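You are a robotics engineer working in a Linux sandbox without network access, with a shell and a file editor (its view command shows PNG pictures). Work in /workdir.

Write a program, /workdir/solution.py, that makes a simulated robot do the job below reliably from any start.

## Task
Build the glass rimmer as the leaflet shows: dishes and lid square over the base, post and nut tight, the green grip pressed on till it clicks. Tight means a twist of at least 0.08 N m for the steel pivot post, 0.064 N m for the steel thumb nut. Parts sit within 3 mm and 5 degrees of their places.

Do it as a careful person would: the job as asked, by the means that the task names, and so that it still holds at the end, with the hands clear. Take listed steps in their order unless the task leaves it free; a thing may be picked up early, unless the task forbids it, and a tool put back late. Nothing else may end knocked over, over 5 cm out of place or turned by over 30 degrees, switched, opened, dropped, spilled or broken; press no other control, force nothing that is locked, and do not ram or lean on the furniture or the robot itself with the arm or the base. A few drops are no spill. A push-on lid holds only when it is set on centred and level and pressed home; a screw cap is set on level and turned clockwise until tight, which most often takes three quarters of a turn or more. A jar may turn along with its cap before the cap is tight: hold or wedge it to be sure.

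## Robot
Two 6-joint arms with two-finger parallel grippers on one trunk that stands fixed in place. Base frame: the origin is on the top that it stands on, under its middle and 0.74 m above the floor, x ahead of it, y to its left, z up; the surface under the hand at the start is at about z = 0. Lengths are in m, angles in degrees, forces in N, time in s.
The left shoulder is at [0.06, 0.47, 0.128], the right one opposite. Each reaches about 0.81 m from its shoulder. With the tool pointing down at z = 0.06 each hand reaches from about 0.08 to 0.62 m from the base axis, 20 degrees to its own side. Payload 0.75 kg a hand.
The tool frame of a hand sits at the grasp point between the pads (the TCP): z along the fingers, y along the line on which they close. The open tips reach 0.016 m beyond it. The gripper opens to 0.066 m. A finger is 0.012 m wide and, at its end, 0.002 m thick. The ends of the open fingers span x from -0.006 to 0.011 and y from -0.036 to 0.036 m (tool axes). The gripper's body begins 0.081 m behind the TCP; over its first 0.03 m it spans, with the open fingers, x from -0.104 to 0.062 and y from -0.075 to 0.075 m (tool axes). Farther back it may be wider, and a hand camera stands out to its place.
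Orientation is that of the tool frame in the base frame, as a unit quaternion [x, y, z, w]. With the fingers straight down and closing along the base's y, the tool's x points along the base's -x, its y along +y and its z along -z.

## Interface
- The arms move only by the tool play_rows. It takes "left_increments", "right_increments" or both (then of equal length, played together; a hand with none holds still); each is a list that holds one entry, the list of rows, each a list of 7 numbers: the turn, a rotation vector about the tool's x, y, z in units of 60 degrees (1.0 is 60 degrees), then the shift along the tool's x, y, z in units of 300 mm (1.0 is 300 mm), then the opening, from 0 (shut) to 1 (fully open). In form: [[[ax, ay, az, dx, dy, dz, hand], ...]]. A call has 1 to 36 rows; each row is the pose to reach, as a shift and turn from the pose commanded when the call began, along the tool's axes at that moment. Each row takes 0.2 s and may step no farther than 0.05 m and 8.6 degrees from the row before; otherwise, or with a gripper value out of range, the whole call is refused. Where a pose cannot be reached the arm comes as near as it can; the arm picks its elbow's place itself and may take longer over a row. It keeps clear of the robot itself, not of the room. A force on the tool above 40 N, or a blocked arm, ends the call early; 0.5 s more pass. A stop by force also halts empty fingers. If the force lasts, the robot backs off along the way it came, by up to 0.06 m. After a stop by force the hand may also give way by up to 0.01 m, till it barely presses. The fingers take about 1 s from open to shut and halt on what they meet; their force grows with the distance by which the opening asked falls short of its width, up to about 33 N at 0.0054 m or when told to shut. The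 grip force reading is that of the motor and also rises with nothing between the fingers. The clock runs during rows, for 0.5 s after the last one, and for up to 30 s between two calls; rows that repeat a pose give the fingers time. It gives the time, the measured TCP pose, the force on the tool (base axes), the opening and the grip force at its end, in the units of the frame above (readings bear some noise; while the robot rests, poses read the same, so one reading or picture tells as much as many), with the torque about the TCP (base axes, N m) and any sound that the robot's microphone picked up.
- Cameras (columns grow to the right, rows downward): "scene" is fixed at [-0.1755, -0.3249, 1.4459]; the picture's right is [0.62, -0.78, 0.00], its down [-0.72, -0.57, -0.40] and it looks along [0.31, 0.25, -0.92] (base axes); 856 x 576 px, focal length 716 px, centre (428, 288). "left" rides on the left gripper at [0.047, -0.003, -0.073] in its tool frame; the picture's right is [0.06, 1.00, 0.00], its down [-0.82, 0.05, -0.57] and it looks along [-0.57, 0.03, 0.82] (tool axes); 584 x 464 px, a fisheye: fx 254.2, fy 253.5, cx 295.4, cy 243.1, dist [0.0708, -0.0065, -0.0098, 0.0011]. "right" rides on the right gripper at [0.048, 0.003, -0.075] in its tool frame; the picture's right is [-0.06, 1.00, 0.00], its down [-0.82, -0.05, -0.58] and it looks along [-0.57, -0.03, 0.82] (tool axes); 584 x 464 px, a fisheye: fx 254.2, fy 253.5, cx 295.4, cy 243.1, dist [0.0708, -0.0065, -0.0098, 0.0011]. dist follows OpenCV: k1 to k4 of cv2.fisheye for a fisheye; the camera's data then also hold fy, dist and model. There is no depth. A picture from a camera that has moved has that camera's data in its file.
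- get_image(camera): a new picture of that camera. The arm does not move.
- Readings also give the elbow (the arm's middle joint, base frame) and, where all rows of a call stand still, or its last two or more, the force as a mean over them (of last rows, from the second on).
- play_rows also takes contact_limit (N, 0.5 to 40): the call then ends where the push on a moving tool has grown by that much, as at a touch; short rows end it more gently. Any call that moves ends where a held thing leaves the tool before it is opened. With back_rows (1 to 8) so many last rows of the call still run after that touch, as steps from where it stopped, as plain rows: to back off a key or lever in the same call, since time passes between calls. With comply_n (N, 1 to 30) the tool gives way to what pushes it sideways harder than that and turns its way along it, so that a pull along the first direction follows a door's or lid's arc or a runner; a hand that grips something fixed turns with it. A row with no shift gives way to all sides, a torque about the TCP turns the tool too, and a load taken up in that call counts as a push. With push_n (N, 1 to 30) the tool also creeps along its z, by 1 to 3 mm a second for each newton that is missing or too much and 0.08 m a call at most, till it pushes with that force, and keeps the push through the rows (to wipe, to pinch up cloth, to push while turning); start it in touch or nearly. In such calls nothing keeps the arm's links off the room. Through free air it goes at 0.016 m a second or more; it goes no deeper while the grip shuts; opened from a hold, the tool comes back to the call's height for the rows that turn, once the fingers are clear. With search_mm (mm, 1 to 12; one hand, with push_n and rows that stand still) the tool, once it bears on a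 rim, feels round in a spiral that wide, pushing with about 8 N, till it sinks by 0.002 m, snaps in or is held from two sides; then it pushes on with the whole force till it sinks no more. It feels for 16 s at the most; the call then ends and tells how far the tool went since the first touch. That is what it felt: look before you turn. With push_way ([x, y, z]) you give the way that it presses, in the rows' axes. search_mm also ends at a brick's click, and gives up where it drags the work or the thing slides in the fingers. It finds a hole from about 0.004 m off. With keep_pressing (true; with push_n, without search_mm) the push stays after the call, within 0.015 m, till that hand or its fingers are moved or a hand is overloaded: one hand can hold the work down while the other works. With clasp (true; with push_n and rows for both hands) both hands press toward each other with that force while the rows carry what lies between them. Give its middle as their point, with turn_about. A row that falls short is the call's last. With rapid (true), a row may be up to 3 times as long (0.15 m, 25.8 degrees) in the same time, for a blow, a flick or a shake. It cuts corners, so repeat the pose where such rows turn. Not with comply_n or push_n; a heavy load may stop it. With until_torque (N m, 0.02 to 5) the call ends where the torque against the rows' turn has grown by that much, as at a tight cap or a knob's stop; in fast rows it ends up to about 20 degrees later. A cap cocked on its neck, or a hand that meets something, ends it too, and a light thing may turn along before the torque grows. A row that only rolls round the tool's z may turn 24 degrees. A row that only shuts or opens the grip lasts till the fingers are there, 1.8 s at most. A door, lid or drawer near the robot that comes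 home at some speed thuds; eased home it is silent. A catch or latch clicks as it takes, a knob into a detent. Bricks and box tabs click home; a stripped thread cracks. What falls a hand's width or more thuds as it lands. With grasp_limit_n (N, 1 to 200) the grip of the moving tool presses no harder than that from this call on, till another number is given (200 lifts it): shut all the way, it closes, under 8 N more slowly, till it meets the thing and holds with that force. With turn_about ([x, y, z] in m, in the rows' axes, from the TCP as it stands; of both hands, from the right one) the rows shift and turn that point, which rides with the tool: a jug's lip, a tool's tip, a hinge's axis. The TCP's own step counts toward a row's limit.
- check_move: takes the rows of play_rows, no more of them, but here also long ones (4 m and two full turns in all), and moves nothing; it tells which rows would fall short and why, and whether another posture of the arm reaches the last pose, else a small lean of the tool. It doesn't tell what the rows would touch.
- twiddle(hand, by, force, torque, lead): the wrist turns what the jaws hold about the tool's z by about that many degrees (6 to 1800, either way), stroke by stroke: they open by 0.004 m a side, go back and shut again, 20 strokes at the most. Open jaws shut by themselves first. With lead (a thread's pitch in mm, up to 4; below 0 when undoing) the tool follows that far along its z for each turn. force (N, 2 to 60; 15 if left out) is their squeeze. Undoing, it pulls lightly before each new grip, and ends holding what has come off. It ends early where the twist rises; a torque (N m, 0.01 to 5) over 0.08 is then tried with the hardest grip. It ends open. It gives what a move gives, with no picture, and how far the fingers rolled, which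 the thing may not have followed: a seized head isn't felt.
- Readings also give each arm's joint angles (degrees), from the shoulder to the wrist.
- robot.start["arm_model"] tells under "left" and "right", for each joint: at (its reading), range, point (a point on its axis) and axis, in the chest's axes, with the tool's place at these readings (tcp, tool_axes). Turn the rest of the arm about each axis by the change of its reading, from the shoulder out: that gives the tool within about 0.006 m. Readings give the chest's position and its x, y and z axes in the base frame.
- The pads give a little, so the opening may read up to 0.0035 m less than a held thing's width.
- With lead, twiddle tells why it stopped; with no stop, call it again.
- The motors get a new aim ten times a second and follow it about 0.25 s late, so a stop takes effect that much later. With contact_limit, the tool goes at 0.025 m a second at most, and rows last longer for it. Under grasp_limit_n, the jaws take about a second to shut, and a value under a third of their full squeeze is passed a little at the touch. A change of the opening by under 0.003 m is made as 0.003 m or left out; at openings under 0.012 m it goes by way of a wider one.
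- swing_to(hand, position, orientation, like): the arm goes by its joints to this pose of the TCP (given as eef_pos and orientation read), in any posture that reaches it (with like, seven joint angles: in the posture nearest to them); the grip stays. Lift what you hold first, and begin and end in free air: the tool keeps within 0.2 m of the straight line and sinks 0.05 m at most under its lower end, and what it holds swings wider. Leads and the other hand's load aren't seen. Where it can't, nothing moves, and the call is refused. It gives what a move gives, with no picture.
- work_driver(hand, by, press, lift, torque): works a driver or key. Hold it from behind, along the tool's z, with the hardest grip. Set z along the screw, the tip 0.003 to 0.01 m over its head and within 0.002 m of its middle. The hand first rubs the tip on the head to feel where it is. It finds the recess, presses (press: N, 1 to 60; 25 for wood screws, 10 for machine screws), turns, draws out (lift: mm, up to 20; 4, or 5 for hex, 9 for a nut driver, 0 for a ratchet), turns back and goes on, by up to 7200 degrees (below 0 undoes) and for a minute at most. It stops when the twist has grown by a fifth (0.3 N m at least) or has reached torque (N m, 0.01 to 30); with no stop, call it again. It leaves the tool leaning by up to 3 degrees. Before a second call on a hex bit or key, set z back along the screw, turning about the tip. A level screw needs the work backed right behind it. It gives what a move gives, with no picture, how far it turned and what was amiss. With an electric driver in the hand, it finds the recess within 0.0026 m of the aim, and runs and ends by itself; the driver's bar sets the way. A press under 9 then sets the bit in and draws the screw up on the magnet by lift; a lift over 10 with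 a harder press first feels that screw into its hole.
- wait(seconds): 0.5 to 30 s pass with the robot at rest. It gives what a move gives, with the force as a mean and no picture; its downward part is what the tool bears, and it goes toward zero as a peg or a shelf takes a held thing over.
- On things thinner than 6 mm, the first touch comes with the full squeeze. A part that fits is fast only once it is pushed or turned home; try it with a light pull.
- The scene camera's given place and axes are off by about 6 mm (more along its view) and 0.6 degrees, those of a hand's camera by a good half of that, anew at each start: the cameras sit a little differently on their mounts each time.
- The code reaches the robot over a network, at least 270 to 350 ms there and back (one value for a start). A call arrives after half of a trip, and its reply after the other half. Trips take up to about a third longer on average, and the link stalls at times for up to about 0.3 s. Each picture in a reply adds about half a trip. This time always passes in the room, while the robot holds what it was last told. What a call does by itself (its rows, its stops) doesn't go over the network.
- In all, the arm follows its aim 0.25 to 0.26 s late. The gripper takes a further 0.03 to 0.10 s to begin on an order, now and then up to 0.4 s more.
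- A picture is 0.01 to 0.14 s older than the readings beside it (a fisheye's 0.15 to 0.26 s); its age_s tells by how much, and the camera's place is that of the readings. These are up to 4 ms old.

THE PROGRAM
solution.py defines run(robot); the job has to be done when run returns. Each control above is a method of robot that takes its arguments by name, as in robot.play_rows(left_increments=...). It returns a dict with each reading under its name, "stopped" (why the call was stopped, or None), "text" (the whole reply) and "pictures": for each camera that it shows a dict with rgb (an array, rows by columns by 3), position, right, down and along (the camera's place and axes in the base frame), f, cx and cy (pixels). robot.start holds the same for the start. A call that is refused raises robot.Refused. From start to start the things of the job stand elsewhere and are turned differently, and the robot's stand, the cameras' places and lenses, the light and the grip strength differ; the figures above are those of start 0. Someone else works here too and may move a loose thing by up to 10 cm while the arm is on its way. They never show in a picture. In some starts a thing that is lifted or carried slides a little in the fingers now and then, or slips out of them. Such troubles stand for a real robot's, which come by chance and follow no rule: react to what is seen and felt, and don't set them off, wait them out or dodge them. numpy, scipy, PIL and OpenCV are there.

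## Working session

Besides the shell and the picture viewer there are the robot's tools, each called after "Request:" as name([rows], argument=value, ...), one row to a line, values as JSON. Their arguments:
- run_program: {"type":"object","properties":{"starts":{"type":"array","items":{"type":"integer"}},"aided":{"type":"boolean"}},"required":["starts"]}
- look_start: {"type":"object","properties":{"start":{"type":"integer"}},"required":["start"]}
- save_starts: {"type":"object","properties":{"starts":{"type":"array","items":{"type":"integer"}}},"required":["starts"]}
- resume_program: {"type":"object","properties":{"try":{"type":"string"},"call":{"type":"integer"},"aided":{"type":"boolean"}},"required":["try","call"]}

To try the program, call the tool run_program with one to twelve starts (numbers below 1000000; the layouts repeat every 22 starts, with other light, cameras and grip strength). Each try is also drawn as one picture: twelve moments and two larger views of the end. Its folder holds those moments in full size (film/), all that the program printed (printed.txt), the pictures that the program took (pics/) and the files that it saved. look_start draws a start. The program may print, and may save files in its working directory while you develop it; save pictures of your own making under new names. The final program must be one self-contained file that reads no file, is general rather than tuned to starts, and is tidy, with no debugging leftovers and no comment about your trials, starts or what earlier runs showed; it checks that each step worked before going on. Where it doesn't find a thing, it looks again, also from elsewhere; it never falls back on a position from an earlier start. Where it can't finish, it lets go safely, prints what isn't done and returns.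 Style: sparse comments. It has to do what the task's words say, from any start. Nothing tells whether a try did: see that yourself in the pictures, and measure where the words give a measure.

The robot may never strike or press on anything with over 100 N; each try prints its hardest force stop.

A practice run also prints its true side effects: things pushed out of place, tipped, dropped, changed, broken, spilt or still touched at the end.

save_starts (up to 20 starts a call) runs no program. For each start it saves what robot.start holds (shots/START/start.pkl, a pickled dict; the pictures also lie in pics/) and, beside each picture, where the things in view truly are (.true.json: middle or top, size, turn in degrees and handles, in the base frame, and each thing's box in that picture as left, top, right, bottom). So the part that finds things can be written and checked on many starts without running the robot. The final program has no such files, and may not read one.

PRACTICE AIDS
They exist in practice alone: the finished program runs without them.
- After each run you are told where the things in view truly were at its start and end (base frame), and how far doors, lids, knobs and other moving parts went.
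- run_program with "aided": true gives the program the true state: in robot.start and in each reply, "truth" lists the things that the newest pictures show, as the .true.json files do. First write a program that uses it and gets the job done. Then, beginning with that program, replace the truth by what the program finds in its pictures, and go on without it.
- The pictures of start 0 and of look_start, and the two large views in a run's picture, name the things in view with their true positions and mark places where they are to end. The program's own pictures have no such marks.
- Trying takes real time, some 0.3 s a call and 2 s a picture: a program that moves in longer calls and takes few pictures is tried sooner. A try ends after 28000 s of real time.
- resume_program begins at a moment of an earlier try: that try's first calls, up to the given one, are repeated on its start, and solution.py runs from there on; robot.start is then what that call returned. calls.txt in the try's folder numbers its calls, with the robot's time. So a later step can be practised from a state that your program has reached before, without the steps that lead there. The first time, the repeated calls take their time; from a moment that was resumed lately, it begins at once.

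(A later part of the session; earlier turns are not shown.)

View /workdir/runs/060_start263/film.png

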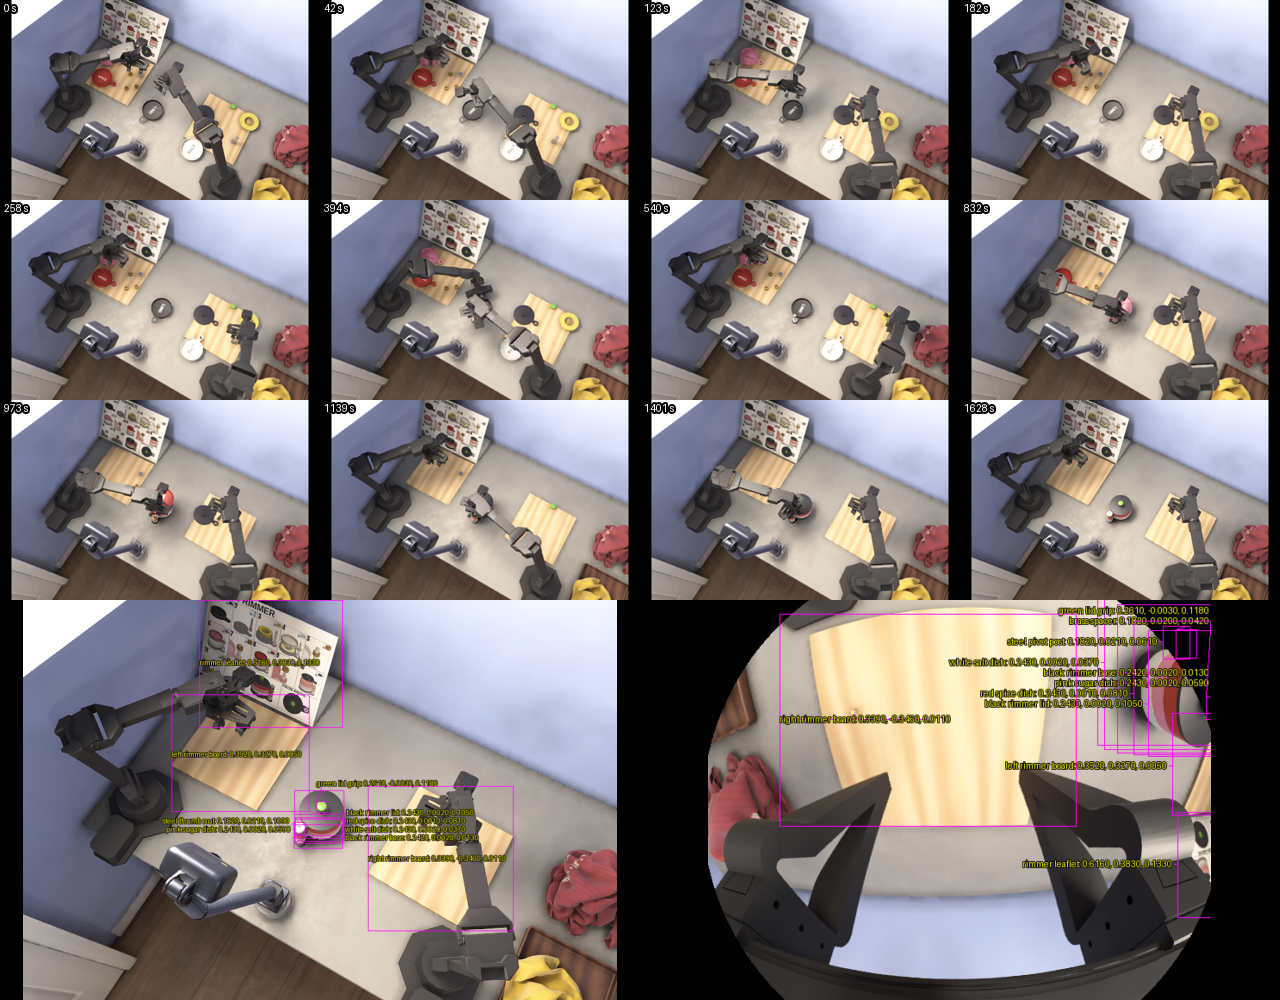

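View /workdir/runs/060_start244/film.png

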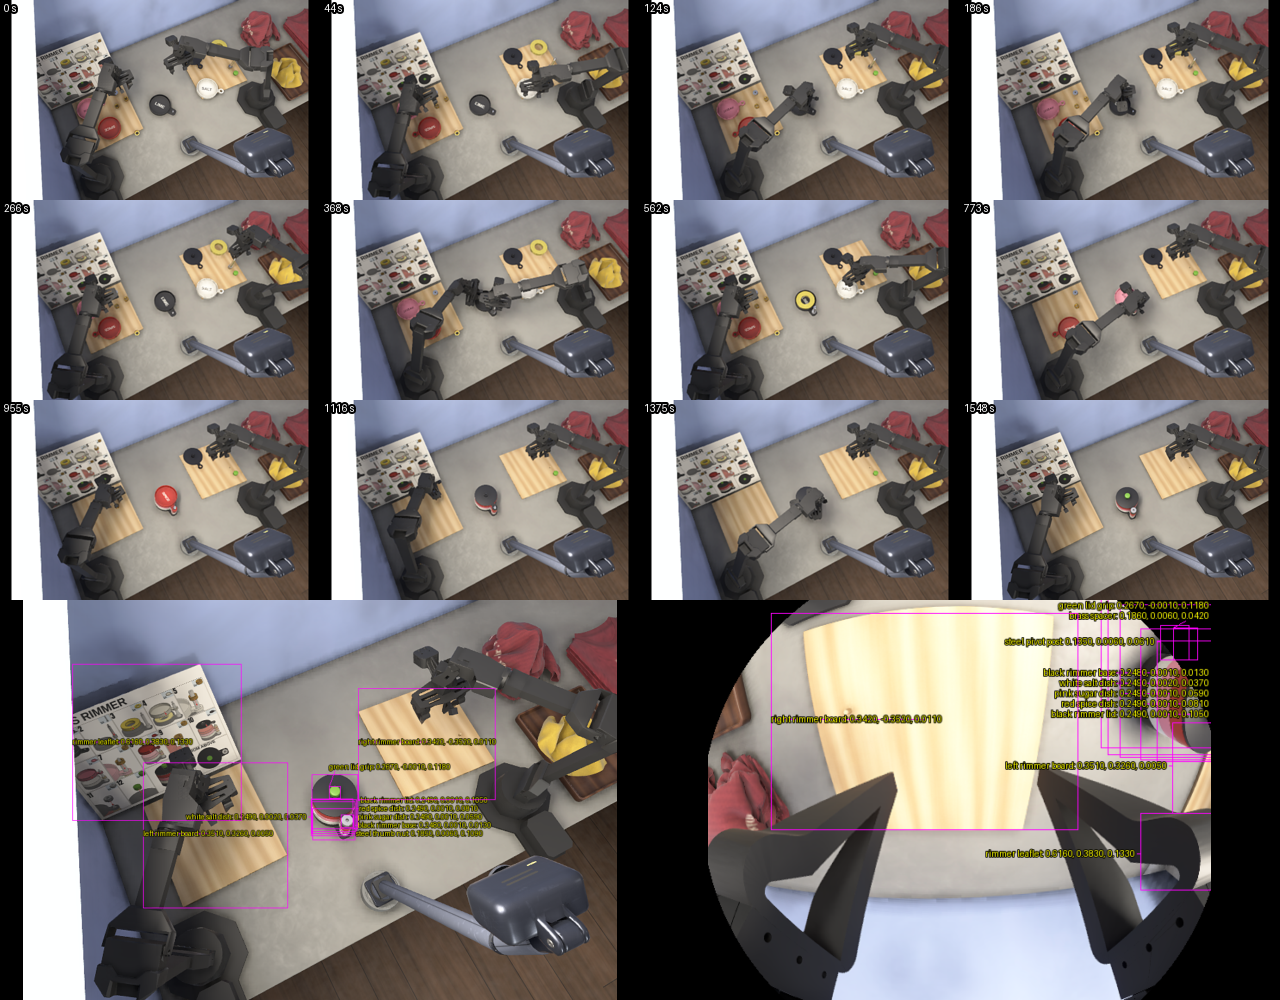

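```bash
cd /workdir; ls runs/060_start263/pics | tail -8; ls runs/060_start263/film; grep -n "open(\|pickle\|np.load\|truth\|TODO\|start [0-9]" solution.py | head; wc -l solution.py
```

```text
900_right.json
900_right.png
910_right.json
910_right.png
915_right.json
915_right.png
933_right.json
933_right.png
00_0s.png
01_42s.png
02_123s.png
03_182s.png
04_258s.png
05_394s.png
06_540s.png
07_832s.png
08_973s.png
09_1139s.png
10_1401s.png
11_1628s.png
784:    def open(self, width):
1575:        arm.open(FULL)
1648:        arm.open(FULL)
1676:        arm.open(max(way.opening, 0.04))
1679:        arm.open(way.opening)
1720:        arm.open(arm.width + slack)
1804:        arm.open(FULL)
1880:        arm.open(thickness + 0.013)
1894:            arm.open(thickness + 0.013)
1906:        arm.open(0)
2226 solution.py
```

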